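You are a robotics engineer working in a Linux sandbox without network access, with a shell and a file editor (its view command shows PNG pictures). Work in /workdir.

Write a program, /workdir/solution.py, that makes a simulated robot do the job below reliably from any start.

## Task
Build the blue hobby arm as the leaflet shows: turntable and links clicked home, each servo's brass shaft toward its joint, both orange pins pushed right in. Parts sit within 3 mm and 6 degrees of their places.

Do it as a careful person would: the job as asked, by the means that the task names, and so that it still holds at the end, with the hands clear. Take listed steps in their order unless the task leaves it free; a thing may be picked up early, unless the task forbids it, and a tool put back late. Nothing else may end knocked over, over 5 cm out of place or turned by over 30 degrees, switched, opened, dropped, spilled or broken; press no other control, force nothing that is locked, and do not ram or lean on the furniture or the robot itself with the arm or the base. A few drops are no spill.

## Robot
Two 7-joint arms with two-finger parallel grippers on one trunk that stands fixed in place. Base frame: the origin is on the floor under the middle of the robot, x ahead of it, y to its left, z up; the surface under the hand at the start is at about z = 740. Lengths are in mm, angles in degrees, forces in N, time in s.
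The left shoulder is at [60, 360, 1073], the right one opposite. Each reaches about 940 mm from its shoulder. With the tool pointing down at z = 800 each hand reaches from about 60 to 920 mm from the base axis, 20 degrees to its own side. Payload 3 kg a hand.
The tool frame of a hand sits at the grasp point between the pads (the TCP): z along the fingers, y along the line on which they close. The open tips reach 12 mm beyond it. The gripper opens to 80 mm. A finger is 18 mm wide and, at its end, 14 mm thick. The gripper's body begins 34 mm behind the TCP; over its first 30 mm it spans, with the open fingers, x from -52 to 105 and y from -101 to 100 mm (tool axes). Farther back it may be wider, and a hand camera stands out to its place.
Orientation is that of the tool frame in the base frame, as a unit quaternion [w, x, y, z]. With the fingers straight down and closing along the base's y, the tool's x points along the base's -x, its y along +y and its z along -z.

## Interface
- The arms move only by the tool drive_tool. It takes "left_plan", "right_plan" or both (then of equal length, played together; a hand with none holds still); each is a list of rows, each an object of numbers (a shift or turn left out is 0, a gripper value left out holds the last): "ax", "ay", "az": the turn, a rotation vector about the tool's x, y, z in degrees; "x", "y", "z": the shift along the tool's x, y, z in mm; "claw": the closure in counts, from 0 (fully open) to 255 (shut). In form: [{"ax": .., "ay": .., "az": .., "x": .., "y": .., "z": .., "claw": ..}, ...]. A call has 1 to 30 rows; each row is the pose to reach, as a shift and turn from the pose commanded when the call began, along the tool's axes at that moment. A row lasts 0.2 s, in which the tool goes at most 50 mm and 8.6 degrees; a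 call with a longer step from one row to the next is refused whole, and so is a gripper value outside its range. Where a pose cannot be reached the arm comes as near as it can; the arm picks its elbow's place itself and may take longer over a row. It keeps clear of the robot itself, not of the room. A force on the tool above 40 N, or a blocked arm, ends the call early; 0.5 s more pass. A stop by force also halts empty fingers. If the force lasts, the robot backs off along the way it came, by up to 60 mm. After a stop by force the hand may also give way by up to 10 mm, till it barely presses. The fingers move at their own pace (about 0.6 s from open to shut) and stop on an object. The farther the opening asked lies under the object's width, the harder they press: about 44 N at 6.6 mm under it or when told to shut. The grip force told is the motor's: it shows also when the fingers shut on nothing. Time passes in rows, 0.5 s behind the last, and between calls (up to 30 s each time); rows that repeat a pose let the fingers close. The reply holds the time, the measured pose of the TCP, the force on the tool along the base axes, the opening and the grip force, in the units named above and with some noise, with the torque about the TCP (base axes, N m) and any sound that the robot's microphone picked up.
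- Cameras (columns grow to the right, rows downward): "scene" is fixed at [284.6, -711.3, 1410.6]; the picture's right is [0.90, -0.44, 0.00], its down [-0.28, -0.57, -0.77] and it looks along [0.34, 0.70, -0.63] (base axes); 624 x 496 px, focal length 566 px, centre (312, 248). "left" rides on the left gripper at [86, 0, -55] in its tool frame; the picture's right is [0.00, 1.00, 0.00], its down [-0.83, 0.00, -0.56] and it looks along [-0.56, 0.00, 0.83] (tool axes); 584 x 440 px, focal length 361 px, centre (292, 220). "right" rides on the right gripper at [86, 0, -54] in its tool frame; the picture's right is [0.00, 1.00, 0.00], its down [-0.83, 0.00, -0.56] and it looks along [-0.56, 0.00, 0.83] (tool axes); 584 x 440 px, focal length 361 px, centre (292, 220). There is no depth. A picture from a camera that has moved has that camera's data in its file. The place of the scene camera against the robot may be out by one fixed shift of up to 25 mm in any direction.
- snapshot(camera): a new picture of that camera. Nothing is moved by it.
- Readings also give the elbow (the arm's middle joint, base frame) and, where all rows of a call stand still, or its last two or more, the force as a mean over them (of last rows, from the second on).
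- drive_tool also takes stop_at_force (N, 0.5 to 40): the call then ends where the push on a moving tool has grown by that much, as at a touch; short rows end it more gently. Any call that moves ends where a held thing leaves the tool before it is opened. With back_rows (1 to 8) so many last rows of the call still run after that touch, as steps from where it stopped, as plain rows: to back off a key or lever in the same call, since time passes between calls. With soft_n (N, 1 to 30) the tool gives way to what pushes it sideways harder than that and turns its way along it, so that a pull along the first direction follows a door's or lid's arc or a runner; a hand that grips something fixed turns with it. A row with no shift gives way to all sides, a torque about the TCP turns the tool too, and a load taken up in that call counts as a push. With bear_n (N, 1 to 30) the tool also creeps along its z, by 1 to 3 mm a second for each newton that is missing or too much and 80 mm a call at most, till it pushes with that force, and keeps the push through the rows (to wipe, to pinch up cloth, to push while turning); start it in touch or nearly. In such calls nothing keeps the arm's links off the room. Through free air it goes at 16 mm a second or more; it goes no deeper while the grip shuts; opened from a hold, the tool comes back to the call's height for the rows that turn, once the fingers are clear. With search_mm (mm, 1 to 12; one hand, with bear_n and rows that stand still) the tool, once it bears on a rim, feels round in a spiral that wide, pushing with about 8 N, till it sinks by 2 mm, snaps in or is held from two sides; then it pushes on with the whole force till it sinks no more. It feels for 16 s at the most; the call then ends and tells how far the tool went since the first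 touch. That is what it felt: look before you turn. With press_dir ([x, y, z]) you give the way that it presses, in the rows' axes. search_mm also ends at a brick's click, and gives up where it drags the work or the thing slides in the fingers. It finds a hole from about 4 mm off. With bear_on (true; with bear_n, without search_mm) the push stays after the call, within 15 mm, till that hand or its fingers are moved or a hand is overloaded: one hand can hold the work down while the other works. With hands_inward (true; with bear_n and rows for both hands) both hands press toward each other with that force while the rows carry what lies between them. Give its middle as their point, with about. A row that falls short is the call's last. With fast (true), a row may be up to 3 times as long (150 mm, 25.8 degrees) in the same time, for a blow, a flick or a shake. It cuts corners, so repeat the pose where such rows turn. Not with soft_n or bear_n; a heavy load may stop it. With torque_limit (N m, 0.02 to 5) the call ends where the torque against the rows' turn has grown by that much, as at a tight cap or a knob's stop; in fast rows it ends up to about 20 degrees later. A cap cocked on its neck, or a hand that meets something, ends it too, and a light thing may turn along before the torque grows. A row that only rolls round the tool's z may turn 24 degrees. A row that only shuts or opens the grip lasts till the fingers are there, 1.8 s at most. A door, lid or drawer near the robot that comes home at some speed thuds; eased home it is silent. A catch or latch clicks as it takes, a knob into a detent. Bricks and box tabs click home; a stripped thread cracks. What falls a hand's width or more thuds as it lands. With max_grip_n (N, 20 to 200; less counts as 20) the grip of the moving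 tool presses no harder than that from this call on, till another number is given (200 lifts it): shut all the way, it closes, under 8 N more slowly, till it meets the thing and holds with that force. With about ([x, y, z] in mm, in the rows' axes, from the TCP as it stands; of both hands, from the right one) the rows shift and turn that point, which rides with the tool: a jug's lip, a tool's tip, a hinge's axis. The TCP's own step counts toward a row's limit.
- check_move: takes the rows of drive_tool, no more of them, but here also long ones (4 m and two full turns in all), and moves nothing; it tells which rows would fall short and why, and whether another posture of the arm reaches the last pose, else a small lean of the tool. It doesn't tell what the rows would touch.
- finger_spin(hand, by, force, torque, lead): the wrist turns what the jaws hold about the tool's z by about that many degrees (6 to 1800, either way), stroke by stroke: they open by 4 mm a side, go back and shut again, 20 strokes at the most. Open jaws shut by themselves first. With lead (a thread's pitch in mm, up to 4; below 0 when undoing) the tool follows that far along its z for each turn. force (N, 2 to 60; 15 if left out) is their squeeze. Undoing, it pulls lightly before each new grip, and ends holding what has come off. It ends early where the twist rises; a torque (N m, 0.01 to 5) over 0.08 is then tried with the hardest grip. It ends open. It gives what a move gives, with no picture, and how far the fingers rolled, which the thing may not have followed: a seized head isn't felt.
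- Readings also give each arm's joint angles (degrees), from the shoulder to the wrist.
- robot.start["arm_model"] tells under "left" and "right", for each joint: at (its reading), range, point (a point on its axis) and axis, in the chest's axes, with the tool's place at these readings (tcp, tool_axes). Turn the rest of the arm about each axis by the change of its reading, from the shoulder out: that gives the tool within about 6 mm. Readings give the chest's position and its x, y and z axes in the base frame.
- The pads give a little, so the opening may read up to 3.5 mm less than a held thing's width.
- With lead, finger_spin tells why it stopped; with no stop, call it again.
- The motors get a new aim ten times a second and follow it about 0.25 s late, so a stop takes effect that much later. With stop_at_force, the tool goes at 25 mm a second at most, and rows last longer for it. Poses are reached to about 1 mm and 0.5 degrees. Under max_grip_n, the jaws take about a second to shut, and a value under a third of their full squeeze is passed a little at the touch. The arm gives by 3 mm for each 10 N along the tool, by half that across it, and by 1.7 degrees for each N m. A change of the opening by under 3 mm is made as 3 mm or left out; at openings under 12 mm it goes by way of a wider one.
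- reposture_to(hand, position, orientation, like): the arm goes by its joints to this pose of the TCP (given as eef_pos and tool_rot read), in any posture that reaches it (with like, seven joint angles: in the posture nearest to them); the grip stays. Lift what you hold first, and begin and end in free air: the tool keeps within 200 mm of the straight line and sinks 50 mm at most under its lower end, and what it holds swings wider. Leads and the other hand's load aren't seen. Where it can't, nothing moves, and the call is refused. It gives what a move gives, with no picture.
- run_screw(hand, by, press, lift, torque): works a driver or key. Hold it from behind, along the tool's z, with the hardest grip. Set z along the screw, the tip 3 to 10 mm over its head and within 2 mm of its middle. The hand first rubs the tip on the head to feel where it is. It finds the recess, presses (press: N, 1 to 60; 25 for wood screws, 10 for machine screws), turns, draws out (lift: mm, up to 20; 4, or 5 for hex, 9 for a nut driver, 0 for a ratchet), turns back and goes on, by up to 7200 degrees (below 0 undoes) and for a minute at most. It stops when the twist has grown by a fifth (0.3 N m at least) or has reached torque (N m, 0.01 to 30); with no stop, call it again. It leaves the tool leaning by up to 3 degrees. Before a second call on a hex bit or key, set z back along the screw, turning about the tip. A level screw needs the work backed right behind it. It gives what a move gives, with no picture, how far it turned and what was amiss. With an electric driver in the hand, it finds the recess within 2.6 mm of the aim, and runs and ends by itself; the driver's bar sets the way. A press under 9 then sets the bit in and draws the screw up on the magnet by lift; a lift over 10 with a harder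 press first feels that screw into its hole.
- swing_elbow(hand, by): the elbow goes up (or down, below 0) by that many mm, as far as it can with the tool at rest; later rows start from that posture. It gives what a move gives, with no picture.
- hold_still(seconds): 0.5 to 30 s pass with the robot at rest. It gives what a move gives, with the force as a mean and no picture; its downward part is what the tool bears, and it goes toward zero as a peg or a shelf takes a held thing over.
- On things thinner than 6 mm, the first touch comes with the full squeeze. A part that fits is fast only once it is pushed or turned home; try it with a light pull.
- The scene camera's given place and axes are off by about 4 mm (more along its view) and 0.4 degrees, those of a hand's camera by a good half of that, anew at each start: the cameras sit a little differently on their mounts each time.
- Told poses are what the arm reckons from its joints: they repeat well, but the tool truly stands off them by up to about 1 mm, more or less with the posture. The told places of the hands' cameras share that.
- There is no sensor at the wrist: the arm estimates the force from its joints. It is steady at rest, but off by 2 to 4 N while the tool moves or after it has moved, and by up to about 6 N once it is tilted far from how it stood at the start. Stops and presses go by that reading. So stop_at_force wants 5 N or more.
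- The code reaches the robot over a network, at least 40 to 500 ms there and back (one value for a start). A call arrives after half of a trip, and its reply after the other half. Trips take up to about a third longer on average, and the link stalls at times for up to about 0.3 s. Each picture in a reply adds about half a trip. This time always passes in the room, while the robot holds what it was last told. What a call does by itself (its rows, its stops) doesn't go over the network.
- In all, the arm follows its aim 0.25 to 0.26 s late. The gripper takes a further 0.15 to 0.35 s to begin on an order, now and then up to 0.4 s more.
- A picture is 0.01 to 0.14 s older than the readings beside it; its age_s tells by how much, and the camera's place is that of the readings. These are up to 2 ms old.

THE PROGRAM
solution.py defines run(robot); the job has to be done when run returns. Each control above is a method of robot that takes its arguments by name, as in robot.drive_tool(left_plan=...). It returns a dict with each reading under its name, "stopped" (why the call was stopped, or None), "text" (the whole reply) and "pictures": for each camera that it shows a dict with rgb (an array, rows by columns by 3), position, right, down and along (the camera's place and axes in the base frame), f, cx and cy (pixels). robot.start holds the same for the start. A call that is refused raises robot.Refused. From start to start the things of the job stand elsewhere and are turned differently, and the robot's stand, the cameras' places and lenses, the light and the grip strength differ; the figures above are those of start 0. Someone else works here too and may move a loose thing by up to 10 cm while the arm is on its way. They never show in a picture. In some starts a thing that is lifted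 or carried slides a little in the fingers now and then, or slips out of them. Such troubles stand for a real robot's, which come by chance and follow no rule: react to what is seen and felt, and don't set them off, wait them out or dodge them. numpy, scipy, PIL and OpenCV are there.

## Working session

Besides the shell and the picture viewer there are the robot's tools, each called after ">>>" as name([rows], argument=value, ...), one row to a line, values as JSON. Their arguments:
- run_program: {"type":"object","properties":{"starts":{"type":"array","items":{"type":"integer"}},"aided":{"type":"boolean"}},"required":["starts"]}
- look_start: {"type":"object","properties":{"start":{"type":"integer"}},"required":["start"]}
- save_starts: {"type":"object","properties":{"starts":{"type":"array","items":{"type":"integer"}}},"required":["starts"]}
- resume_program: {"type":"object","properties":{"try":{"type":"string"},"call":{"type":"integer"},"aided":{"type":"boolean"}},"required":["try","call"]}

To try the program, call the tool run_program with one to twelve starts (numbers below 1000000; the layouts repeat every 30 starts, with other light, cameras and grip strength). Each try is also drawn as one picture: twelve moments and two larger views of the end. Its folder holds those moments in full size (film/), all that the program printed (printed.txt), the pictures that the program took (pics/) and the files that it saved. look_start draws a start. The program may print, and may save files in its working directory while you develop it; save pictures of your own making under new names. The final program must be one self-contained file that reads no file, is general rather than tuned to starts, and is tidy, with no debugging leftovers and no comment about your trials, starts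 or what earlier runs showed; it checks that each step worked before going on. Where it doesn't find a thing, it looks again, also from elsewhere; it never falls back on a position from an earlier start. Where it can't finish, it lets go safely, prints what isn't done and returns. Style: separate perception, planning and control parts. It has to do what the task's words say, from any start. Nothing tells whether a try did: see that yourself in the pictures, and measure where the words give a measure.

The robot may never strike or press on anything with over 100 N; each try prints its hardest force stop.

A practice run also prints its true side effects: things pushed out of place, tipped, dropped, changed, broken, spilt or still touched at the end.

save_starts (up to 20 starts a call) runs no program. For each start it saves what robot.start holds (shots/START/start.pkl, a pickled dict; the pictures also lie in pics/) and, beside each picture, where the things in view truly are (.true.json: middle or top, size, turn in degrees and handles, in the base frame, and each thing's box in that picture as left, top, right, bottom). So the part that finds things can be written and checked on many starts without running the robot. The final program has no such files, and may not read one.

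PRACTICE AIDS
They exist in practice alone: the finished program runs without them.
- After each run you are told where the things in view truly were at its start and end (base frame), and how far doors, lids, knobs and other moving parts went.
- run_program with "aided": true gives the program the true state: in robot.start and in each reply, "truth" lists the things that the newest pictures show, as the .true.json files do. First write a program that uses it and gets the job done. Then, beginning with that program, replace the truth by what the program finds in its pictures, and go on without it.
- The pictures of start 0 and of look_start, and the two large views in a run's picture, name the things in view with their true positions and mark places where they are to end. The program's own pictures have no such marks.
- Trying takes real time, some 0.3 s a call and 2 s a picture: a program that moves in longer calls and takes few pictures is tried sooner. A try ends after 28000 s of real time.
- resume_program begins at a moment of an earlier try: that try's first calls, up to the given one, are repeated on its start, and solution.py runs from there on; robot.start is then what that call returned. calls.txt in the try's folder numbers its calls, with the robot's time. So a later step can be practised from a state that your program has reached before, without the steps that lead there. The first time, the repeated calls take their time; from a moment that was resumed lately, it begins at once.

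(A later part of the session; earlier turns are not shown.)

```bash
cd /workdir && sed -n 255,355p runs/068_start185/log.txt | cut -c1-220; ls runs/068_start185 | head -30
```

```text
[340 1249s]     drive l {'stop_at_force': 12} [400.3, 73.9, 892.5] F [-1.1, 1.1, -1.6] w 25.4 
[340 1249s] CHECKPOINT
[340 1249s] FIT upper arm right grip [ 28.   0. 123.] w26 tilt 0 open 40 cost 0.1+0.5 at [603.3 -12.3 900.2]
[347 1265s] anchor turntable sup 0.75 [0.7, 0.82] like 0.98 n 1169 wob [0.5, 0.6] [-0.1, 0.0, -0.0, -0.1, -0.1, 0.2]
[347 1266s] in_jaws sup 0.81 [0.81, 0.8] like 1.00 n 746 wob [0.1, 0.1] [-0.9, 0.3, -0.2, -0.1, 0.2, 0.2]
[347 1267s] misplacement out/aside/angle [60.32  1.1   0.46]
[347 1267s] goal [603.6 -13.6 900.3]
[348 1267s]     drive r {} [603.8, -13.2, 956.1] F [-0.1, -0.5, -0.5] w 25.8 
[349 1268s]     drive r {} [603.1, -13.6, 952.1] F [0.1, -0.6, 0.1] w 25.8 
[350 1269s]     drive r {} [603.1, -13.5, 951.1] F [0.2, -0.8, -0.1] w 25.8 
[351 1269s]     drive r {} [603.2, -13.7, 950.0] F [0.4, -0.7, -0.3] w 25.8 
[352 1269s]     drive r {} [603.1, -13.6, 948.7] F [0.3, -0.7, -0.3] w 25.8 
[353 1270s]     drive r {} [603.1, -13.7, 947.8] F [0.4, -0.7, -0.4] w 25.8 
[354 1270s]     drive r {} [603.3, -13.4, 946.7] F [0.5, -0.8, -0.6] w 25.8 
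[355 1271s]     drive r {} [603.4, -13.7, 945.1] F [0.1, -1.1, -0.9] w 25.8 
[356 1272s]     drive r {} [603.8, -13.8, 943.9] F [0.2, -0.9, -0.7] w 25.8 
[357 1272s]     drive r {} [603.4, -13.6, 943.0] F [0.0, -1.1, -0.9] w 25.8 
[358 1273s]     drive r {} [603.5, -13.8, 941.5] F [0.1, -0.6, -0.8] w 25.8 
[359 1273s]     drive r {} [603.7, -13.8, 940.3] F [0.0, -0.6, -0.5] w 25.8 
[360 1274s]     drive r {} [603.4, -13.6, 939.3] F [0.2, -0.4, -0.2] w 25.8 
[361 1274s]     drive r {} [603.8, -13.7, 937.6] F [0.2, -0.5, -0.3] w 25.8 
[362 1275s]     drive r {} [603.7, -13.7, 936.9] F [0.1, -0.6, -0.3] w 25.8 
[363 1275s]     drive r {} [603.9, -13.9, 935.7] F [0.0, -0.4, -0.4] w 25.8 
[364 1276s]     drive r {} [603.8, -13.7, 934.4] F [0.0, -0.7, -0.5] w 25.8 
[365 1276s]     drive r {} [603.8, -13.5, 932.9] F [0.1, -0.6, -0.2] w 25.8 
[366 1277s]     drive r {} [603.7, -13.7, 931.8] F [-0.1, -0.6, -0.3] w 25.8 
[367 1277s]     drive r {} [603.7, -13.7, 930.7] F [-0.2, -0.7, -0.5] w 25.8 
[368 1278s]     drive r {} [603.7, -13.8, 929.7] F [-0.2, -0.7, -0.4] w 25.8 
[369 1278s]     drive r {} [603.6, -13.8, 928.6] F [0.0, -0.7, -0.7] w 25.8 
[370 1279s]     drive r {} [603.8, -13.6, 927.2] F [-0.1, -0.7, -0.7] w 25.8 
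[371 1279s]     drive r {} [603.7, -13.7, 926.0] F [-0.7, -0.8, -1.2] w 25.8 
[372 1280s]     drive r {} [603.8, -13.6, 924.8] F [-0.5, -0.2, -0.6] w 25.8 
[373 1280s]     drive r {} [603.7, -13.7, 923.9] F [-0.7, -0.7, -1.2] w 25.8 
[374 1281s]     drive r {} [603.6, -13.5, 922.4] F [-1.0, -0.3, -1.3] w 25.8 
[375 1282s]     drive r {} [603.9, -13.4, 921.2] F [-1.0, -0.4, -0.9] w 25.8 
[376 1282s]     drive r {} [603.7, -13.7, 920.1] F [-0.9, -0.5, -1.1] w 25.8 
[377 1283s]     drive r {} [603.8, -13.6, 919.2] F [-0.8, -0.1, -1.3] w 25.8 
[378 1283s]     drive r {} [603.7, -13.7, 917.4] F [-0.5, 0.0, -0.9] w 25.8 
[379 1284s]     drive r {} [603.8, -13.8, 916.7] F [-1.1, 0.2, 0.4] w 25.8 
[380 1285s]     drive r {} [603.9, -13.8, 916.7] F [-1.5, -0.7, 3.5] w 25.8 
[381 1285s]     drive r {} [603.6, -14.0, 916.6] F [-2.6, -1.4, 5.3] w 25.8 
[382 1286s]     drive r {} [603.4, -14.1, 916.6] F [-2.3, -1.5, 7.0] w 25.8 
[382 1286s] CREEP 16.3/0.6 [-2.4, -0.9, 6.9] 
[383 1287s]     drive r {} [603.7, -14.7, 917.2] F [-2.5, 0.0, -2.3] w 25.8 
[384 1288s]     drive r {} [603.8, -14.2, 917.3] F [-3.0, -1.2, -0.9] w 25.8 
[385 1288s]     drive r {} [603.7, -14.3, 916.8] F [-2.8, -0.4, 1.4] w 25.8 
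[386 1289s]     drive r {} [603.4, -14.4, 916.8] F [-2.6, -0.9, 3.4] w 25.8 
[387 1290s]     drive r {} [604.0, -14.2, 916.8] F [-3.7, -2.1, 7.4] w 25.8 
[387 1290s] CREEP 16.5/0.5 [-3.8, -1.5, 7.3] 
[388 1291s]     drive r {} [603.3, -12.7, 917.6] F [-1.4, -0.5, -0.3] w 25.8 
[389 1291s]     drive r {} [603.4, -12.9, 916.6] F [-1.1, 0.0, -0.6] w 25.8 
[390 1292s]     drive r {} [603.8, -12.5, 915.5] F [-1.4, 0.2, -1.3] w 25.8 
[391 1293s]     drive r {} [603.2, -12.6, 914.2] F [-1.0, 0.3, -0.8] w 25.8 
[392 1294s]     drive r {} [603.9, -12.7, 913.3] F [-1.9, 1.3, -0.8] w 25.8 
[393 1294s]     drive r {} [603.5, -12.8, 912.0] F [-1.0, 1.6, -1.3] w 25.8 
[394 1295s]     drive r {} [603.7, -12.9, 910.9] F [-1.4, 1.6, 0.0] w 25.8 
[395 1296s]     drive r {} [603.4, -12.9, 909.9] F [-0.8, 1.1, 0.2] w 25.8 
[396 1296s]     drive r {} [603.9, -13.1, 908.7] F [-1.8, 1.9, 0.2] w 25.8 
[397 1297s]     drive r {} [603.8, -13.1, 907.8] F [-1.6, 1.8, 0.0] w 25.8 
[398 1298s]     drive r {} [603.8, -13.1, 906.0] F [-2.4, 1.3, -0.3] w 25.8 
[399 1299s]     drive r {} [603.4, -12.8, 904.8] F [-1.5, 1.4, -0.8] w 25.8 
[400 1300s]     drive r {} [603.9, -13.3, 903.7] F [-2.6, 2.1, -0.4] w 25.8 
[401 1300s]     drive r {} [603.7, -13.1, 902.6] F [-1.7, 1.8, -0.9] w 25.8 
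[402 1301s]     drive r {} [603.5, -13.0, 901.5] F [-0.9, 1.5, -0.8] w 25.8 
[403 1302s]     drive r {} [603.5, -13.0, 901.5] F [-1.0, 1.4, -0.9] w 25.8 
[404 1303s]     drive r {} [604.0, -13.3, 900.3] F [-2.1, 1.8, -0.4] w 25.8 
[404 1303s] CREEP 0.0/0.7 [-2.2, 2.4, -0.5] 
[405 1303s]     drive r {} [603.9, -13.2, 900.3] F [-0.8, 1.0, -0.7] w 39.7 
[406 1304s]     drive r {'stop_at_force': 12} [604.0, -13.2, 954.8] F [0.9, -0.3, -2.2] w 39.7 
[413 1317s] anchor turntable sup 0.81 [0.79, 0.82] like 0.99 n 1049 wob [0.3, 0.3] [-0.1, 0.0, -0.1, 0.4, 0.1, -0.2]
[413 1320s] misplacement out/aside/angle [0.95 0.4  1.5 ]
[413 1320s] misplacement out/aside/angle [0.95 0.4  1.5 ]
[413 1320s] PRESS upper arm
[414 1328s]     drive l {} [541.1, -11.3, 900.4] F [2.3, 0.6, 1.5] w 0.0 
[416 1330s] poke left (0, array([602.9, -12.6, 923. ]))
[417 1331s] anchor turntable sup 0.78 [0.78] like 0.98 n 457 wob [0.3] [-0.1, -0.1, 0.1, 0.2, 0.0, -0.3]
[418 1331s]     drive l {} [602.4, -13.1, 937.2] F [1.1, -0.2, 0.5] w 0.0 
[419 1331s]     drive l {} [602.6, -12.9, 931.0] F [1.7, -0.6, -1.1] w 0.0 
[420 1332s]     drive l {} [602.7, -13.4, 926.2] F [0.6, 0.9, 0.1] w 0.0 
[421 1332s]     drive l {} [602.7, -13.7, 925.0] F [0.6, 0.4, 0.9] w 0.0 
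[422 1332s]     drive l {} [602.8, -13.5, 924.2] F [0.1, 1.7, 0.0] w 0.0 
[423 1333s]     drive l {} [602.6, -13.5, 923.6] F [-0.1, 0.3, 3.0] w 0.0 
[424 1333s]     drive l {} [602.7, -13.8, 923.5] F [-0.9, -0.3, 5.2] w 0.0 
[425 1334s]     drive l {} [602.8, -14.0, 923.2] F [-1.1, 0.1, 6.3] w 0.0 
[426 1334s]     drive l {} [602.4, -13.9, 923.2] F [0.9, -0.4, 8.0] w 0.0 
[427 1335s]     drive l {} [602.5, -13.5, 923.2] F [0.0, -1.1, 9.2] w 0.0 
[428 1335s]     drive l {} [602.9, -14.4, 922.9] F [-1.7, -0.6, 9.8] w 0.0 
[429 1336s]     drive l {} [603.3, -14.8, 922.5] F [-1.9, -1.0, 12.8] w 0.0 
[430 1336s]     drive l {} [602.9, -14.7, 922.5] F [-1.3, -1.6, 12.7] w 0.0 
[431 1337s]     drive l {} [603.1, -15.3, 922.2] F [-0.4, -0.9, 16.6] w 0.0 
[432 1337s]     drive l {} [603.4, -15.3, 922.1] F [-0.9, -1.5, 18.2] w 0.0 
[433 1337s]     drive l {} [603.0, -15.5, 921.6] F [-0.7, 0.6, 19.7] w 0.0 heard: snap
[433 1337s] CREEP 5.6/2.4 [-1.3, -0.3, 19.6] snap
[434 1338s]     drive l {} [602.1, -13.1, 925.9] F [0.9, -0.9, -1.3] w 0.0 
[435 1338s]     drive l {} [602.3, -13.6, 953.1] F [-0.3, -0.9, -1.6] w 0.0 
[442 1356s] anchor turntable sup 0.78 [0.76, 0.81] like 0.99 n 1069 wob [0.4, 0.3] [0.1, 0.1, -0.1, -0.2, -0.1, 0.2]
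[442 1358s] misplacement out/aside/angle [-0.14  0.19  1.15]
[442 1359s] CHECKPOINT
[450 1372s] review joint pin sup 0.81 [0.84, 0.78] like 0.87 n 316 wob [0.3, 0.2] [0.1, -0.1, -0.1, 0.0, -0.0, -0.0]
[450 1372s] misplacement out/aside/angle [89.43 87.56 29.97]
[450 1374s] GRASP joint pin left grip [-10.   0. -12.] w16 tilt 15 open 30 cost 0.3+0.6 at [491.1 -41.6 758.6]
calls.txt
clutter.pkl
cp058.pkl
cp073.pkl
cp090.pkl
cp104.pkl
cp138.pkl
cp153.pkl
cp178.pkl
cp189.pkl
cp250.pkl
cp262.pkl
cp307.pkl
cp324.pkl
cp340.pkl
cp442.pkl
cp460.pkl
cp530.pkl
cp545.pkl
cp563.pkl
cp657.pkl
cp675.pkl
cp756.pkl
cp768.pkl
cp813.pkl
cp831.pkl
cp872.pkl
cp887.pkl
cp894.pkl
cp906.pkl
```

```bash
cd /workdir && cat src/j_build.py
```

```text
# Camera places (x, y, heading, dip) high over the table: the first in the robot's frame, the others from the base.
FIRST_LOOKS = {"right": [(340, -240, 0, 56), (400, -300, 40, 56), (540, -360, 75, 56)],
               "left": [(340, -40, 0, 56), (400, 300, -40, 56), (540, 360, -75, 56)]}
SURVEY = {"right": [(-130, -215, 0, 62), (-120, -480, 0, 56), (-60, -330, -45, 56), (-150, -535, 90, 56),
                    (70, -495, 90, 56), (100, -175, 135, 56), (30, -275, 180, 64), (-70, -75, -90, 60)],
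          "left": [(-330, 225, -45, 56), (-110, 105, 0, 62), (-110, 385, -90, 56), (70, 285, -90, 56),
                   (50, 45, 180, 64), (-10, -75, 90, 60)]}
SURVEY_HEIGHT = TABLE + 370
BASE_LOOKS = [(0, 56, 260), (60, 50, 280), (140, 65, 240), (-70, 56, 260)]


def unseen_space(far):
    """What the arms keep out of till they have seen the table: all that is low, and the leaflet's side."""
    solids = box((0, 1300), 2000, (TABLE, TABLE + 135), OTHER) + box((far, 1300), 2000, (TABLE, TABLE + 265), OTHER)
    return Space([(Shape(solids), np.eye(4))])


class Observer:
    """Moves the arms through free air and looks at the scene."""

    def __init__(self, robot):
        self.machine = Machine(robot)
        self.planner = Planner(self.machine.arms)
        self.scene, self.unseen = None, unseen_space(800)
        self.holder = self.load = self.grip = None
        self.last_seen = {}

    def space(self, *without):
        return self.unseen or Space(self.scene.bodies(*without), self.scene.clutter)

    @property
    def held(self):
        """The load as a thing in the room."""
        return Thing(self.load.kind, self.machine.tool(self.holder) @ self.load.pose)

    @property
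    def doubt(self):
        """How far the load may swing out of its place if it turns between the pads."""
        reach = np.linalg.norm(self.load.probes[:, ::2], axis=1).max()
        return max(0.3 * reach, 25 * self.grip.is_rough)

    def mover(self, hand, *without):
        machine, idle = self.machine, other(hand)
        space = self.space(*without).beside(machine.arms[idle], machine.joints(idle), machine.opening(idle))
        mover = Mover(machine.arms[hand], space.plus(self.held.body) if self.holder == idle else space,
                      machine.joints(hand), machine.opening(hand))
        if self.holder == hand:
            mover.load, mover.doubt = self.load, self.doubt
        return mover

    def helper(self, hand, tools, *without):
        """A mover for the other hand that keeps clear of this hand at some poses near its own."""
        mover, arm = self.mover(other(hand), *without), self.machine.arms[hand]
        for posture in arm.solve(np.array(tools), self.machine.joints(hand), ease=False, margin=3)[0]:
            mover.space = mover.space.beside(arm, posture, min(self.machine.opening(hand) + 14, 80))
        return mover

    def travel(self, hand, tool, joints):
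        if not self.machine.travel(self.mover(hand), tool, joints, insist=True):
            raise Trouble(f"the {hand} arm has no free way")

    def try_travel(self, hand, tool, insist=False):
        """Goes to a pose in any posture; returns whether it could."""
        mover = self.mover(hand)
        (joints,), (cost,) = mover.postures(tool[None])
        return cost < np.inf and mover.room(tool[None])[0] > 5 and self.machine.travel(mover, tool, joints, insist)

    def try_parking(self, hand, insist=False):
        aside = pose(DOWNWARD, (330, 580 * SIDE[hand], 1130))
        return np.linalg.norm((self.machine.tool(hand) - aside)[:3, 3]) < 20 or self.try_travel(hand, aside, insist)

    def park(self, hand):
        """Takes an arm to its own side; if the other is in the way, that goes first."""
        if not self.try_parking(hand):
            self.try_parking(other(hand))
            if not self.try_parking(hand, insist=True):
                raise Trouble(f"the {hand} arm cannot get out of the way")

    def view(self, hand):
        machine, idle = self.machine, other(hand)
        screen = hand_shape(round(machine.opening(idle))), machine.tool(idle)
        return View(machine.picture(hand), machine.rigs[hand], machine.opening(hand), [screen])

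    def views_from(self, hand, looks):
        """Views from those of some camera places (eye, heading, dip) that the hand can get to."""
        self.park(other(hand))
        mount = self.machine.rigs[hand].mount
        return [self.view(hand) for look in looks if self.try_travel(hand, look_pose(mount, *look))]

    def high_views(self, hand, origin, places):
        return self.views_from(hand, [((origin[0] + x, origin[1] + y, SURVEY_HEIGHT), heading, dip)
                                      for x, y, heading, dip in places])

    def look_at(self, mover, points, distance, unlike=()):
        """Takes a hand to where its camera sees some points well; returns whether it could."""
        hand = mover.arm.hand
        lookouts = self.planner.lookouts(mover, self.machine.rigs[hand].mount, points, distance, unlike)
        return any(self.machine.travel(self.mover(hand), tool, joints) for tool, joints in lookouts[:6])

    def close_views(self, points, count, distance, unlike=()):
        """So many views of some points from different sides, by the nearer hand or else by the other."""
        views, nearer = [], HANDS[int(points[:, 1].mean() < 0)]
        for hand in (nearer, other(nearer)):
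            while len(views) < count:
                self.park(other(hand))
                if not self.look_at(self.mover(hand), points, distance, [view.eye for view in [*unlike, *views]]):
                    break
                views.append(self.view(hand))
        return views

    def survey(self):
        """Finds the base, calibrates the cameras on it, and finds all else on the table."""
        views, base = [], None
        for places in zip(*FIRST_LOOKS.values()):
            if not base:
                for hand, place in zip(FIRST_LOOKS, places):
                    views += self.high_views(hand, (0, 0), [place])
                for rig in self.machine.rigs.values():
                    rig.wood = wood_colour([view.rgb for view in views if view.rig is rig])
                base = find_base(views)
        if not base:
            raise Trouble("the base is nowhere to be seen")
        self.unseen = unseen_space(base.centre[0] + 180)
        for hand in HANDS:
            views += self.high_views(hand, base.centre, SURVEY[hand])
            aims = [(-SIDE[hand] * heading, dip, far) for heading, dip, far in BASE_LOOKS]
            views += self.views_from(hand, [(base.centre - far * sight(heading, dip), heading, dip)
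                                            for heading, dip, far in aims])
        support = calibrate(base, views)
        if support < 0.5:
            raise Trouble("the cameras do not agree on the base")
        self.scene = Scene(base, 0.78 * support)
        for kind in self.scene.missing():
            self.scene.search(kind, views)
        self.scene.map_clutter(views)
        self.unseen = None

    def find(self, kind, near):
        """Looks for a thing: first round a place, then everywhere."""
        views = self.close_views(lifted(circle(70, 12) + near[:2], TABLE + 10), 3, 300)
        if self.scene.search(kind, views, near[:2] + np.array([[-170], [170]])):
            return
        for hand in HANDS:
            views += self.high_views(hand, self.scene.base.centre, SURVEY[hand])
        if not self.scene.search(kind, views):
            raise Trouble(f"the {kind.name} is nowhere to be seen")

    def forget(self, thing):
        """Takes a thing out of the scene, to be looked for again."""
        self.scene.things.remove(thing)
        self.last_seen[thing.kind] = thing.centre

    def review(self, thing, views):
        """Corrects the pose of a loose thing, which the last of some views must show; returns the match."""
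        match = self.scene.review(thing, views)
        if not match or not match.fits(views[-1]):
            self.forget(thing)
            raise Trouble(f"the {thing.kind.name} is not where it was")
        return match

    def inspect(self, thing):
        """Takes a close look at a loose thing from two sides, and returns the views."""
        views = self.close_views(thing.probes, 2, 110 + 1.2 * thing.kind.shape.radius)
        if views:
            self.review(thing, views)
        return views


class Handler(Observer):
    """Picks things up, passes them on and lays them down. The load's pose is in the frame of the holder's tool."""

    @contextmanager
    def attempt(self, tool):
        """Has the planner shun a pose of the tool if what is done there fails."""
        try:
            yield
        except Trouble:
            self.planner.failed.append(tool)
            raise

    def take(self, hand, kind, grip):
        self.holder, self.load = hand, Thing(kind, inverse(grip.tool))
        self.grip = Grip(grip.tool, grip.width, is_rough=grip.is_rough)

    def check_load(self):
        """Notices if the load has slipped out, or has turned so that the jaws have another opening."""
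        if not self.load:
            return
        if self.machine.was_stopped or not self.grip.explains(self.machine.opening(self.holder)):
            self.machine.set_opening(self.holder, 0)
        opening, held = self.machine.opening(self.holder), self.held
        if opening < EMPTY_JAWS:
            self.last_seen[held.kind] = held.centre
            self.holder = self.load = self.grip = None
            raise Trouble(f"the {held.kind.name} slipped out")
        if not self.grip.explains(opening):
            self.grip = Grip(self.grip.tool, max(self.grip.width, opening + 2), is_rough=True)
            raise Trouble(f"the {held.kind.name} has turned in the jaws")

    def see_load(self, views, wobble):
        """Corrects where the load sits in the jaws; the first view is the holder's. Returns the match."""
        before, match = self.load.pose, self.scene.in_jaws(self.load, views, wobble)
        self.grip = Grip(inverse(self.load.pose), self.grip.width, is_rough=not match.is_sound)
        if not match.is_sound or self.load.kind.apart(before, self.load.pose) > 4:
            raise Trouble(f"the {self.load.kind.name} has slid in the jaws")
        return match

    def close_on(self, hand, grip, goal, retreat, opening):
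        """Takes open jaws to a pose and shuts them. If they do not hold the thing as they should, they go back."""
        machine = self.machine
        machine.glide(hand, slid(goal, 0.6 * retreat))
        if machine.feel(hand, goal) < 2.5:
            machine.set_opening(hand, 0)
            if grip.explains(machine.opening(hand)):
                return
            machine.set_opening(hand, opening)
        machine.glide(hand, slid(goal, retreat))
        raise Trouble("the jaws missed")

    def grasp(self, thing, pick, views):
        """Picks a thing up."""
        machine, hand, planned = self.machine, pick.arm.hand, thing.pose
        self.park(other(hand))
        machine.set_opening(hand, pick.opening)
        with self.attempt(pick.tool):
            self.travel(hand, slid(pick.tool, pick.retreat), pick.joints)
            view = self.view(hand)
            match, on_thing = self.review(thing, views + [view]), inverse(planned) @ pick.tool
        room = self.space().hand_room((thing.pose @ on_thing)[None], pick.opening)[0]
        if room < -0.6 or thing.kind.apart(planned, thing.pose) > 6:
            raise Trouble(f"the {thing.kind.name} lies otherwise than it seemed")
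        with self.attempt(pick.tool):
            self.close_on(hand, pick.grip, match.as_seen(view) @ on_thing, pick.retreat, pick.opening)
        self.scene.things.remove(thing)
        self.take(hand, thing.kind, pick.grip)
        down = machine.tool(hand)
        is_up = any(machine.feel(hand, slid(down, pick.lift), 15, 0) < 5 for _ in range(2))
        self.check_load()
        if not is_up:
            machine.feel(hand, down, 5)
            self.forget(self.release(pick))
            raise Trouble(f"the {thing.kind.name} does not come free")

    def draw_back(self, hand, offset):
        """Draws open jaws off a thing; if they catch on it, they open wider."""
        machine = self.machine
        goal = slid(machine.tool(hand), offset)
        if machine.feel(hand, goal, 12, 4) > 15:
            machine.set_opening(hand, min(machine.opening(hand) + 12, 80))
            if machine.feel(hand, goal, 12, 4) > 15:
                raise Trouble(f"the {hand} hand is caught")

    def release(self, access):
        """Lets go of the load, draws the hand back, and returns the part as a thing of the scene."""
        machine, hand, thing = self.machine, self.holder, self.held
        machine.set_opening(hand, access.opening)
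        self.scene.things.append(thing)
        self.holder = self.load = self.grip = None
        self.draw_back(hand, access.retreat)
        return thing

    def lay_down(self):
        """Lays the load on a bare spot."""
        hand, grip = self.holder, self.grip
        layings = self.planner.layings(self.space(), self.held, [grip], [hand], self.scene.base)
        laying = best_of(layings) or min(layings, key=lambda laying: laying.cost, default=None)
        if not laying:
            raise Trouble(f"there is no place for the {self.load.kind.name}")
        self.park(other(hand))
        with self.attempt(laying.tool):
            self.travel(hand, slid(laying.tool, (30 + 1.6 * self.doubt) * Z), laying.joints)
        self.check_load()
        short = self.machine.feel(hand, laying.tool, 5)
        thing = self.release(laying)
        if grip.is_rough or short > 4 or not thing.kind.rests_firmly(thing.pose[2, :3]):
            self.forget(thing)

    def hand_over(self, handover):
        """Passes the load to the other hand, which first has a look at it from the side."""
        machine, giver, taker, grip = self.machine, self.holder, other(self.holder), handover.taker.grip
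        opening, ready = grip.opening(Handover.SPARE), handover.where @ grip.tool @ shift(-Access.RETREAT * Z)
        with self.attempt(handover.taker.tool):
            self.park(taker)
            self.travel(giver, handover.where @ self.grip.tool, handover.postures[0])
            self.check_load()
            machine.set_opening(taker, opening)
            eyes = [machine.eye(giver), (ready @ machine.rigs[taker].mount)[:3, 3]]
            views = [self.view(taker)] if self.look_at(self.mover(taker), self.held.probes, 170, eyes) else []
            self.travel(taker, ready, handover.postures[1])
            self.check_load()
            views = [self.view(giver), *views, self.view(taker)]
            goal = self.see_load(views, ARM_WOBBLE).as_seen(views[-1]) @ grip.tool
            self.close_on(taker, grip, goal, -Access.RETREAT * goal[:3, 2], opening)
        machine.set_opening(giver, self.grip.opening(Handover.SPARE))
        self.take(taker, self.load.kind, grip)
< truncated lines 298-363 >
...touch is not None:
                machine.glide(helper, slid(touch, 3 * Z), 5)
                machine.lean(helper, 22)
                break
        try:
            yield
        finally:
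            if touch is not None:
                machine.glide(helper, slid(touch, 38 * Z), 5)

    def has_swung(self):
        """Whether the camera shows that a load on a long lever has given way about the pads, which takes too
        little force to be felt."""
        if np.linalg.norm(self.grip.tool[:2, 3]) < 45:
            return False
        seen = copy(self.load)
        self.scene.in_jaws(seen, [self.view(self.holder)], NO_WOBBLE)
        return seen.kind.apart(self.load.pose, seen.pose) > 8

    def insert(self, step, fitting, goal):
        """Slides the load, which is lined up, into its seat. Where it meets a rim, it tries a little to the side."""
        machine, hand, way = self.machine, self.holder, -unit(fitting.lift)
        for before in (4, 8):
            machine.glide(hand, slid(goal, fitting.lift + before * way), 2)
        unloaded, ends = machine.force(hand), slid(goal, SEARCH @ self.scene.seat(step)[:3, :3].T)
        for is_retry, end in enumerate(ends):
            if is_retry:
                machine.nudge(hand, across((end - machine.tool(hand))[:3, 3], way) - 5 * way)
            self.check_load()
            machine.creep(hand, end, way, step.touch, unloaded)
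            if (goal - machine.tool(hand))[:3, 3] @ way < 2.6:
                if self.has_swung():
                    break
                return
        machine.glide(hand, slid(goal, fitting.lift), 5)
        raise Trouble(f"the {step.kind.name} does not go in")

    def straighten(self, step):
        """Steers the parent by the load, which is in its socket, till the camera shows it pointing as it should."""
        machine, hand, scene = self.machine, self.holder, self.scene
        goal = scene.straightening(step) @ machine.tool(hand)
        for _ in range(3):
            machine.glide(hand, goal, 0.5)
            scene.anchor(scene.parent(step), [self.view(hand)], [self.held.body])
            rest = across((scene.straightening(step) @ scene.seat(step) - scene.seat(step))[:3, 3], Z)
            if np.linalg.norm(rest) < 0.8 or machine.popped:
                return
            goal = slid(goal, min(np.linalg.norm(rest), 1.2) * unit(rest))

    def fit(self, step, fitting):
        """Puts the load into its seat, and returns it as a thing of the scene."""
        machine, hand = self.machine, self.holder
        self.park(other(hand))
        with self.attempt(fitting.tool):
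            self.travel(hand, slid(fitting.tool, fitting.lift), fitting.joints)
        self.check_load()
        tools = [fitting.tool, slid(fitting.tool, fitting.retreat)]
        eye, points = machine.eye(hand), self.joint_points(step, self.held)
        level_eye = points.mean(0) + across(eye - points.mean(0), unit(fitting.lift))
        watched = self.look_at(self.helper(hand, tools), points, 170, [eye, level_eye])
        self.check_load()
        goal = self.line_up(step, fitting, [hand, other(hand)][:1 + watched])
        with self.steadied(step, hand, tools):
            self.insert(step, fitting, goal)
            self.check_load()
            if step.parent is PALM:
                self.straighten(step)
            return self.release(fitting)

    def reach_for(self, step, part, way, depth):
        """Brings the better placed hand to just before a part's button; returns it and its pose at the touch."""
        movers = {hand: Mover(arm, self.space(part), arm.home, 0) for hand, arm in self.machine.arms.items()}
        touches = {hand: self.planner.touches(movers[hand], part, step.button[None], way, depth) for hand in HANDS}
        costs = {hand: step.cost(hand) + touches[hand][0][0] for hand in HANDS if touches[hand]}
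        for hand in sorted(costs, key=costs.get):
            self.park(other(hand))
            touch = self.poke(hand, touches[hand], way)
            if touch is not None:
                return hand, touch
        return None, None

    def press(self, step, part, force):
        """Pushes a part with the fingertips: with a force till it snaps in, or with none just as far as its seat.
        Returns whether it snapped."""
        machine, seat = self.machine, self.scene.seat(step)
        way = seat[:3, :3] @ step.way
        out = (seat - part.pose)[:3, 3] @ way
        hand, touch = self.reach_for(step, part, way, out)
        if not hand:
            return False
        view = self.view(hand)
        self.scene.anchor(self.scene.parent(step), [view], [])
        touch = machine.tool(hand) @ inverse(view.tool) @ touch
        with self.steadied(step, hand, [touch]):
            for before in (14, 8, 3):
                machine.glide(hand, slid(touch, -before * way), 4)
            end = slid(touch, (out + (6 if force else -0.2 * step.levers)) * way)
            gone, snapped = machine.creep(hand, end, way, force or step.touch, machine.force(hand))
            machine.nudge(hand, -gone)
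            machine.glide(hand, slid(touch, -30 * way), 6)
        return snapped

    def click_again(self):
        """After a catch was heard to let go, presses each one home from the bottom up, and begins anew if another
        lets go meanwhile. The turntable's is reached through its servo."""
        machine, built = self.machine, self.scene.built
        turntable, servo, *links = [step for step in STEPS if step.click or step.kind is LARGE_SERVO]
        for _ in range(4):
            waiting = [servo if servo in built else turntable, *links] * machine.popped
            machine.popped = False
            for step in waiting:
                if step in built and not machine.popped:
                    self.press(step.laden(), built[step], step.click or turntable.click)

    def measure(self, step, part):
        """How far a part that was put in stands out of its seat, with all earlier catches home."""
        self.click_again()
        earlier = []
        for _ in range(2):
            earlier = self.close_views(self.joint_points(step, part), 2, 170, earlier)
            out = self.scene.standing_out(step, part, earlier)
            if out is not None:
                return out
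        raise Trouble(f"the {step.kind.name} is not in its seat")

    def check_heading(self, step, part):
        """The catch keeps the turntable as it is turned, and the whole arm points with it. So one that has turned
        before it is home has to be set anew; each time, a little more is put up with."""
        out, _, angle = misplacement(step, self.scene.seat(step), part.pose)
        if step.kind is TURNTABLE and out > 1 and angle > self.allowed_skew:
            self.allowed_skew *= 1.4
            raise Trouble("the turntable has turned")

    def finish(self, step, part, tolerance):
        """Checks a part that was put in, and presses it till it is home."""
        is_fast = not step.click
        for more in (0, 4, 4):
            if self.measure(step, part) < tolerance and is_fast:
                return
            self.check_heading(step, part)
            is_fast |= self.press(step, part, step.click and step.click + more)
        if self.measure(step, part) > (1.6 if is_fast else 0.7):
            raise Trouble(f"the {step.kind.name} is not home")

    def recheck(self):
        """Checks again the parts that no catch holds. One that is not home has to be fitted anew."""
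        built = self.scene.built
        for step in [step for step in built if not step.click and step.parent is not BASE]:
            try:
                self.finish(step, built[step], 1.6)
            except Trouble:
                self.scene.unbuild(step)
                raise


class Builder(Fitter):
    """Goes through the leaflet's steps."""

    def __init__(self, robot):
        super().__init__(robot)
        self.in_the_way, self.is_done = [], False

    @property
    def steps_left(self):
        return [step for step in STEPS if not self.scene or step not in self.scene.built]

    @property
    def meeting_spot(self):
        return np.array([self.scene.base.centre[0] - 220, 0, TABLE + 150])

    def deliver(self, step):
        """Puts the load in, or else passes it to the other hand, or else lays it down."""
        space, seat, planner = self.space(), self.scene.seat(step), self.planner
        fitting = best_of(planner.fittings(space, step, seat, [self.grip], [self.holder]))
        if fitting:
            part = self.fit(step, fitting)
            self.finish(step, part, 1.1)
            return self.scene.built.update({step: part})
        holding = Access(self.machine.arms[self.holder], space, self.load, self.grip, Z, None, 0)
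        holding.extra = 0
        takers = planner.fittings(space, step, seat, grips_of(step.kind), [other(self.holder)])
        handover = best_of(handovers([holding], takers, self.meeting_spot))
        return self.hand_over(handover) if handover else self.lay_down()

    def best_pick(self, space, step, seat, picks):
        """The pick that leads to a fitting at the least cost, by itself or through a handover, or None."""
        direct = self.planner.direct(space, step, seat, picks)
        options = [(direct.cost + direct.extra, direct.chosen[0])] if direct else []
        if picks and (not direct or options[0][0] > 7):
            takers = self.planner.fittings(space, step, seat, grips_of(step.kind))
            handover = best_of(handovers(picks, takers, self.meeting_spot))
            options += [(handover.cost + handover.extra + 1, handover.giver)] if handover else []
        return min(options, key=lambda option: option[0], default=(0, None))[1]

    def make_room(self, point, wanted):
        """Sets aside a loose thing near a point, other than the one that is wanted."""
        nearness = {thing: np.linalg.norm(thing.probes - point, axis=1).min() for thing in self.scene.loose()}
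        for thing in sorted(nearness, key=nearness.get):
            if thing is not wanted and nearness[thing] < 150 and self.set_aside(thing, self.inspect(thing)):
                return
        raise Trouble(f"there is no room to work on the {wanted.kind.name}")

    def fetch(self, step):
        """Picks up the part for a step; where that cannot lead to its seat, moves it or what is in the way."""
        seat = self.scene.seat(step)
        if not self.scene.loose(step.kind):
            return self.find(step.kind, seat[:3, 3])
        thing = min(self.scene.loose(step.kind), key=lambda thing: np.linalg.norm(thing.centre - seat[:3, 3]))
        views, space = self.inspect(thing), self.space(thing)
        out, aside, _ = misplacement(step, seat, thing.pose)
        is_in = aside < 6 and out < step.depth
        lift = -(seat[:3, :3] @ step.way) * (step.depth + 15) if is_in else 60 * Z
        pick = self.best_pick(space, step, seat, self.planner.picks(space, thing, lift))
        if pick:
            self.grasp(thing, pick, views)
        elif not best_of(self.planner.fittings(space, step, seat, grips_of(step.kind))):
            self.make_room(seat[:3, 3], thing)
        elif not self.set_aside(thing, views):
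            self.make_room(thing.centre, thing)

    def access_cost(self, step, seat, thing, space, later):
        """What it costs to get a part from a space to its seat in a later one."""
        picks = self.planner.picks(space, thing)
        plan = self.planner.direct(later, step, seat, picks) or best_of(picks)
        return plan.cost + plan.extra + 5 * isinstance(plan, Access) if plan else np.inf

    def crowded(self):
        """The loose parts that lie on the base, or will be hard to get at once the arm stands beside them."""
        base, waiting, standing, found = self.scene.base, self.scene.loose(), [], []
        for step, seat in self.scene.places().items():
            distances = {thing: np.linalg.norm((thing.probes - base.centre)[:, :2], axis=1).min()
                         for thing in waiting if thing.kind is step.kind}
            thing = min(distances, key=distances.get, default=None)
            if thing and standing and distances[thing] < 190:
                space = self.space(thing, *set(self.scene.loose()) - set(waiting))
                later = space.plus(*standing)
                costs = [self.access_cost(step, seat, thing, each, later) for each in (space, later)]
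                found += [thing] * bool(distances[thing] < 50 or costs[1] > costs[0] + 1)
            waiting = [each for each in waiting if each is not thing]
            standing.append((step.kind.shape, seat))
        return found

    def advance(self, step):
        """Does the next thing that leads on to a step or, with none left, to the end."""
        self.check_load()
        if self.load:
            is_ready = step and self.load.kind is step.kind and not self.grip.is_rough and not self.machine.popped
            self.deliver(step) if is_ready else self.lay_down()
        elif self.machine.popped:
            self.click_again()
            self.recheck()
        elif self.last_seen:
            self.find(*self.last_seen.popitem())
        elif self.in_the_way:
            thing = self.in_the_way[0]
            if thing not in self.scene.things or not self.set_aside(thing, self.inspect(thing)):
                del self.in_the_way[0]
        elif step:
            self.fetch(step)
        else:
            self.recheck()
            self.is_done = not self.machine.popped

    def build(self):
        self.survey()
        self.in_the_way = self.crowded()
        self.assemble()

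    def assemble(self):
        tries = Counter({STEPS[0]: -4 * len(self.in_the_way)})
        while not self.is_done:
            step = next(iter(self.steps_left), None)
            tries[step] += 1
            if tries[step] > (24 if step else 5):
                raise Trouble(f"the {step.kind.name} could not be fitted" if step else "the last check fails")
            try:
                self.advance(step)
            except Trouble as trouble:
                print(f"Trying again: {trouble}.")

    def withdraw(self):
        """Lays down what is still held, and takes both hands clear and to well above where they began."""
        actions = [self.lay_down] * bool(self.load) + [partial(self.park, hand) for hand in 2 * HANDS]
        actions += [partial(self.try_travel, hand, slid(arm.tool, 90 * Z)) for hand, arm in self.machine.arms.items()]
        for action in actions:
            try:
                action()
            except Trouble as trouble:
                print(f"While withdrawing: {trouble}.")


def run(robot):
    builder = Builder(robot)
    try:
        builder.build()
        print("The arm is built.")
    except Exception as trouble:
        parts = ", ".join(step.kind.name for step in builder.steps_left)
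        print(f"Not done: {trouble}. Still to be fitted: {parts or 'nothing'}.")
    builder.withdraw()
```

```bash
cd /workdir && cat dev/off.py; sed -n 296,366p src/j_build.py; grep -n "def misplacement" -A16 src/*.py; ls runs/068_start185 | sed -n 30,80p
```

```text
"""Offline builder restored from a checkpoint."""
from common import *
load_src(globals())
_cwd=os.getcwd(); os.makedirs('/tmp/off',exist_ok=True); os.chdir('/tmp/off')
exec(open('/workdir/dev/hooks.py').read()); os.chdir(_cwd)
print=builtins.print
def log(*a): builtins.print(*a)
def builder(path):
    st=pickle.load(open(path,'rb'))
    class R:
        start={**st['start'],**st['readings'],'arm_model':st['start']['arm_model'],'chest position':st['start']['chest position'],'pictures':{h:dict(right=X,down=Y,along=Z,position=X) for h in HANDS}}
    b=Builder(R()); restore(b,path); return b
        machine.set_opening(giver, self.grip.opening(Handover.SPARE))
        self.take(taker, self.load.kind, grip)
        self.draw_back(giver, -Access.RETREAT * machine.tool(giver)[:3, 2])
        self.check_load()

    def set_aside(self, thing, views):
        """Moves a loose thing to a bare spot; returns whether there was a way to pick it up."""
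        space = self.space(thing)
        for find_picks in (self.planner.picks, self.planner.rough_picks):
            picks = find_picks(space, thing)
            picks = varied(picks, 24) if len(picks) > 120 else picks
            layings = self.planner.layings(space, thing, [pick.grip for pick in picks], HANDS, self.scene.base)
            plan = best_of(pairings(picks, layings))
            if plan:
                self.grasp(thing, plan.chosen[0], views)
                self.lay_down()
                return True
        return False


SEARCH = lifted(np.vstack([(0, 0), circle(0.9, 6)[[0, 3, 1, 4, 2, 5]], circle(1.8, 8, 0.5)]), 0)


class Fitter(Handler):
    """Puts parts into their seats, presses them home and checks them."""

    def __init__(self, robot):
        super().__init__(robot)
        self.allowed_skew = 1.0

    def joint_points(self, step, part):
        """Points on a part and on its parent near the place where they meet."""
        points = np.vstack([part.probes, self.scene.parent(step).probes])
        order = np.argsort(np.linalg.norm(points - self.scene.seat(step)[:3, 3], axis=1))
        return points[order[:len(points) * 2 // 3]]

    def line_up(self, step, fitting, hands):
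        """Brings the load straight before its seat, by sight; returns the tool's pose at which it is in."""
        machine, hand, parent = self.machine, self.holder, self.scene.parent(step)
        on_parent = inverse(parent.pose) @ fitting.thing.pose
        for _ in range(4):
            views = [self.view(eye) for eye in hands]
            self.scene.anchor(parent, views, [self.held.body])
            match, place = self.see_load(views, NO_WOBBLE), parent.pose @ on_parent
            goal = machine.tool(hand) @ inverse(views[0].tool) @ place @ self.grip.tool
            _, aside, angle = misplacement(step, place, match.pose)
            if aside < 2 and angle < 2:
                break
            machine.glide(hand, slid(goal, fitting.lift), 4)
        return goal

    def poke(self, hand, touches, way):
        """Brings shut jaws to just before the first of some touches that they can get to. Returns the tool's pose
        at the touch, or None."""
        if touches:
            self.machine.set_opening(hand, 0)
        return next((tool for _, tool, joints in touches
                     if self.machine.travel(self.mover(hand), slid(tool, -30 * way), joints)), None)

    @contextmanager
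    def steadied(self, step, hand, tools):
        """While a hand works high on the arm, at some poses, the other holds the turntable down if it can."""
        machine, helper, touch = self.machine, other(hand), None
        for spots in HOLD_DOWN_SPOTS if step.levers else ():
            turntable = self.scene.part(TURNTABLE)
            touches = self.planner.touches(self.helper(hand, tools, turntable), turntable, spots, -Z, 0)
            touch = self.poke(helper, touches, -Z)
            if touch is not None:
                machine.glide(helper, slid(touch, 3 * Z), 5)
                machine.lean(helper, 22)
                break
src/ff_scene.py:28:def misplacement(step, seat, where):
src/ff_scene.py-29-    """How far a part stands out of its seat, how far it is off to the side, and by what angle it is turned."""
src/ff_scene.py-30-    kind = step.kind
src/ff_scene.py-31-    local = inverse(seat) @ where @ kind.symmetries
src/ff_scene.py-32-    local = local[angle_between(local, np.eye(4)).argmin()]
src/ff_scene.py-33-    offset = apply(local, kind.shape.centre) - kind.shape.centre
src/ff_scene.py-34-    angle = angle_between(local, np.eye(4)) if len(kind.symmetries) == 1 else np.degrees(np.arccos(min(local[2, 2], 1)))
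src/ff_scene.py-35-    return -offset @ step.way, np.linalg.norm(np.cross(offset, step.way)), angle
src/ff_scene.py-36-
src/ff_scene.py-37-
src/ff_scene.py-38-class Scene:
src/ff_scene.py-39-    """What is known of the table: the things on it, the part that each step has built in, and the clutter."""
src/ff_scene.py-40-
src/ff_scene.py-41-    EXPECTED = (LEAFLET, LEAFLET, TURNTABLE, LINK_STAND, FINGER_STAND, UPPER_ARM, FOREARM, PALM, FINGER, FINGER,
src/ff_scene.py-42-                LARGE_SERVO, SMALL_SERVO, RING, MOTOR, PIN, PIN)
src/ff_scene.py-43-
src/ff_scene.py-44-    def __init__(self, base, good):
cp906.pkl
cp944.pkl
cp958.pkl
cp997.pkl
film
film.png
log.txt
o062_review.jpg
o065_review.jpg
o077_review.jpg
o081_review.jpg
o097_review.jpg
o1005_measure.jpg
o100_review.jpg
o1010_measure.jpg
o1017_measure.jpg
o1021_measure.jpg
o1025_measure.jpg
o1029_measure.jpg
o1033_measure.jpg
o110_jaws.jpg
o138_measure.jpg
o143_review.jpg
o149_review.jpg
o159_jaws.jpg
o178_measure.jpg
o182_review.jpg
o185_review.jpg
o196_jaws.jpg
o222_measure.jpg
o250_measure.jpg
o254_review.jpg
o258_review.jpg
o267_jaws.jpg
o270_jaws.jpg
o307_measure.jpg
o314_review.jpg
o320_review.jpg
o335_jaws.jpg
o347_jaws.jpg
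o413_measure.jpg
o442_measure.jpg
o450_review.jpg
o456_review.jpg
o466_jaws.jpg
o502_measure.jpg
o530_measure.jpg
o538_review.jpg
o541_review.jpg
o558_jaws.jpg
o571_jaws.jpg
```

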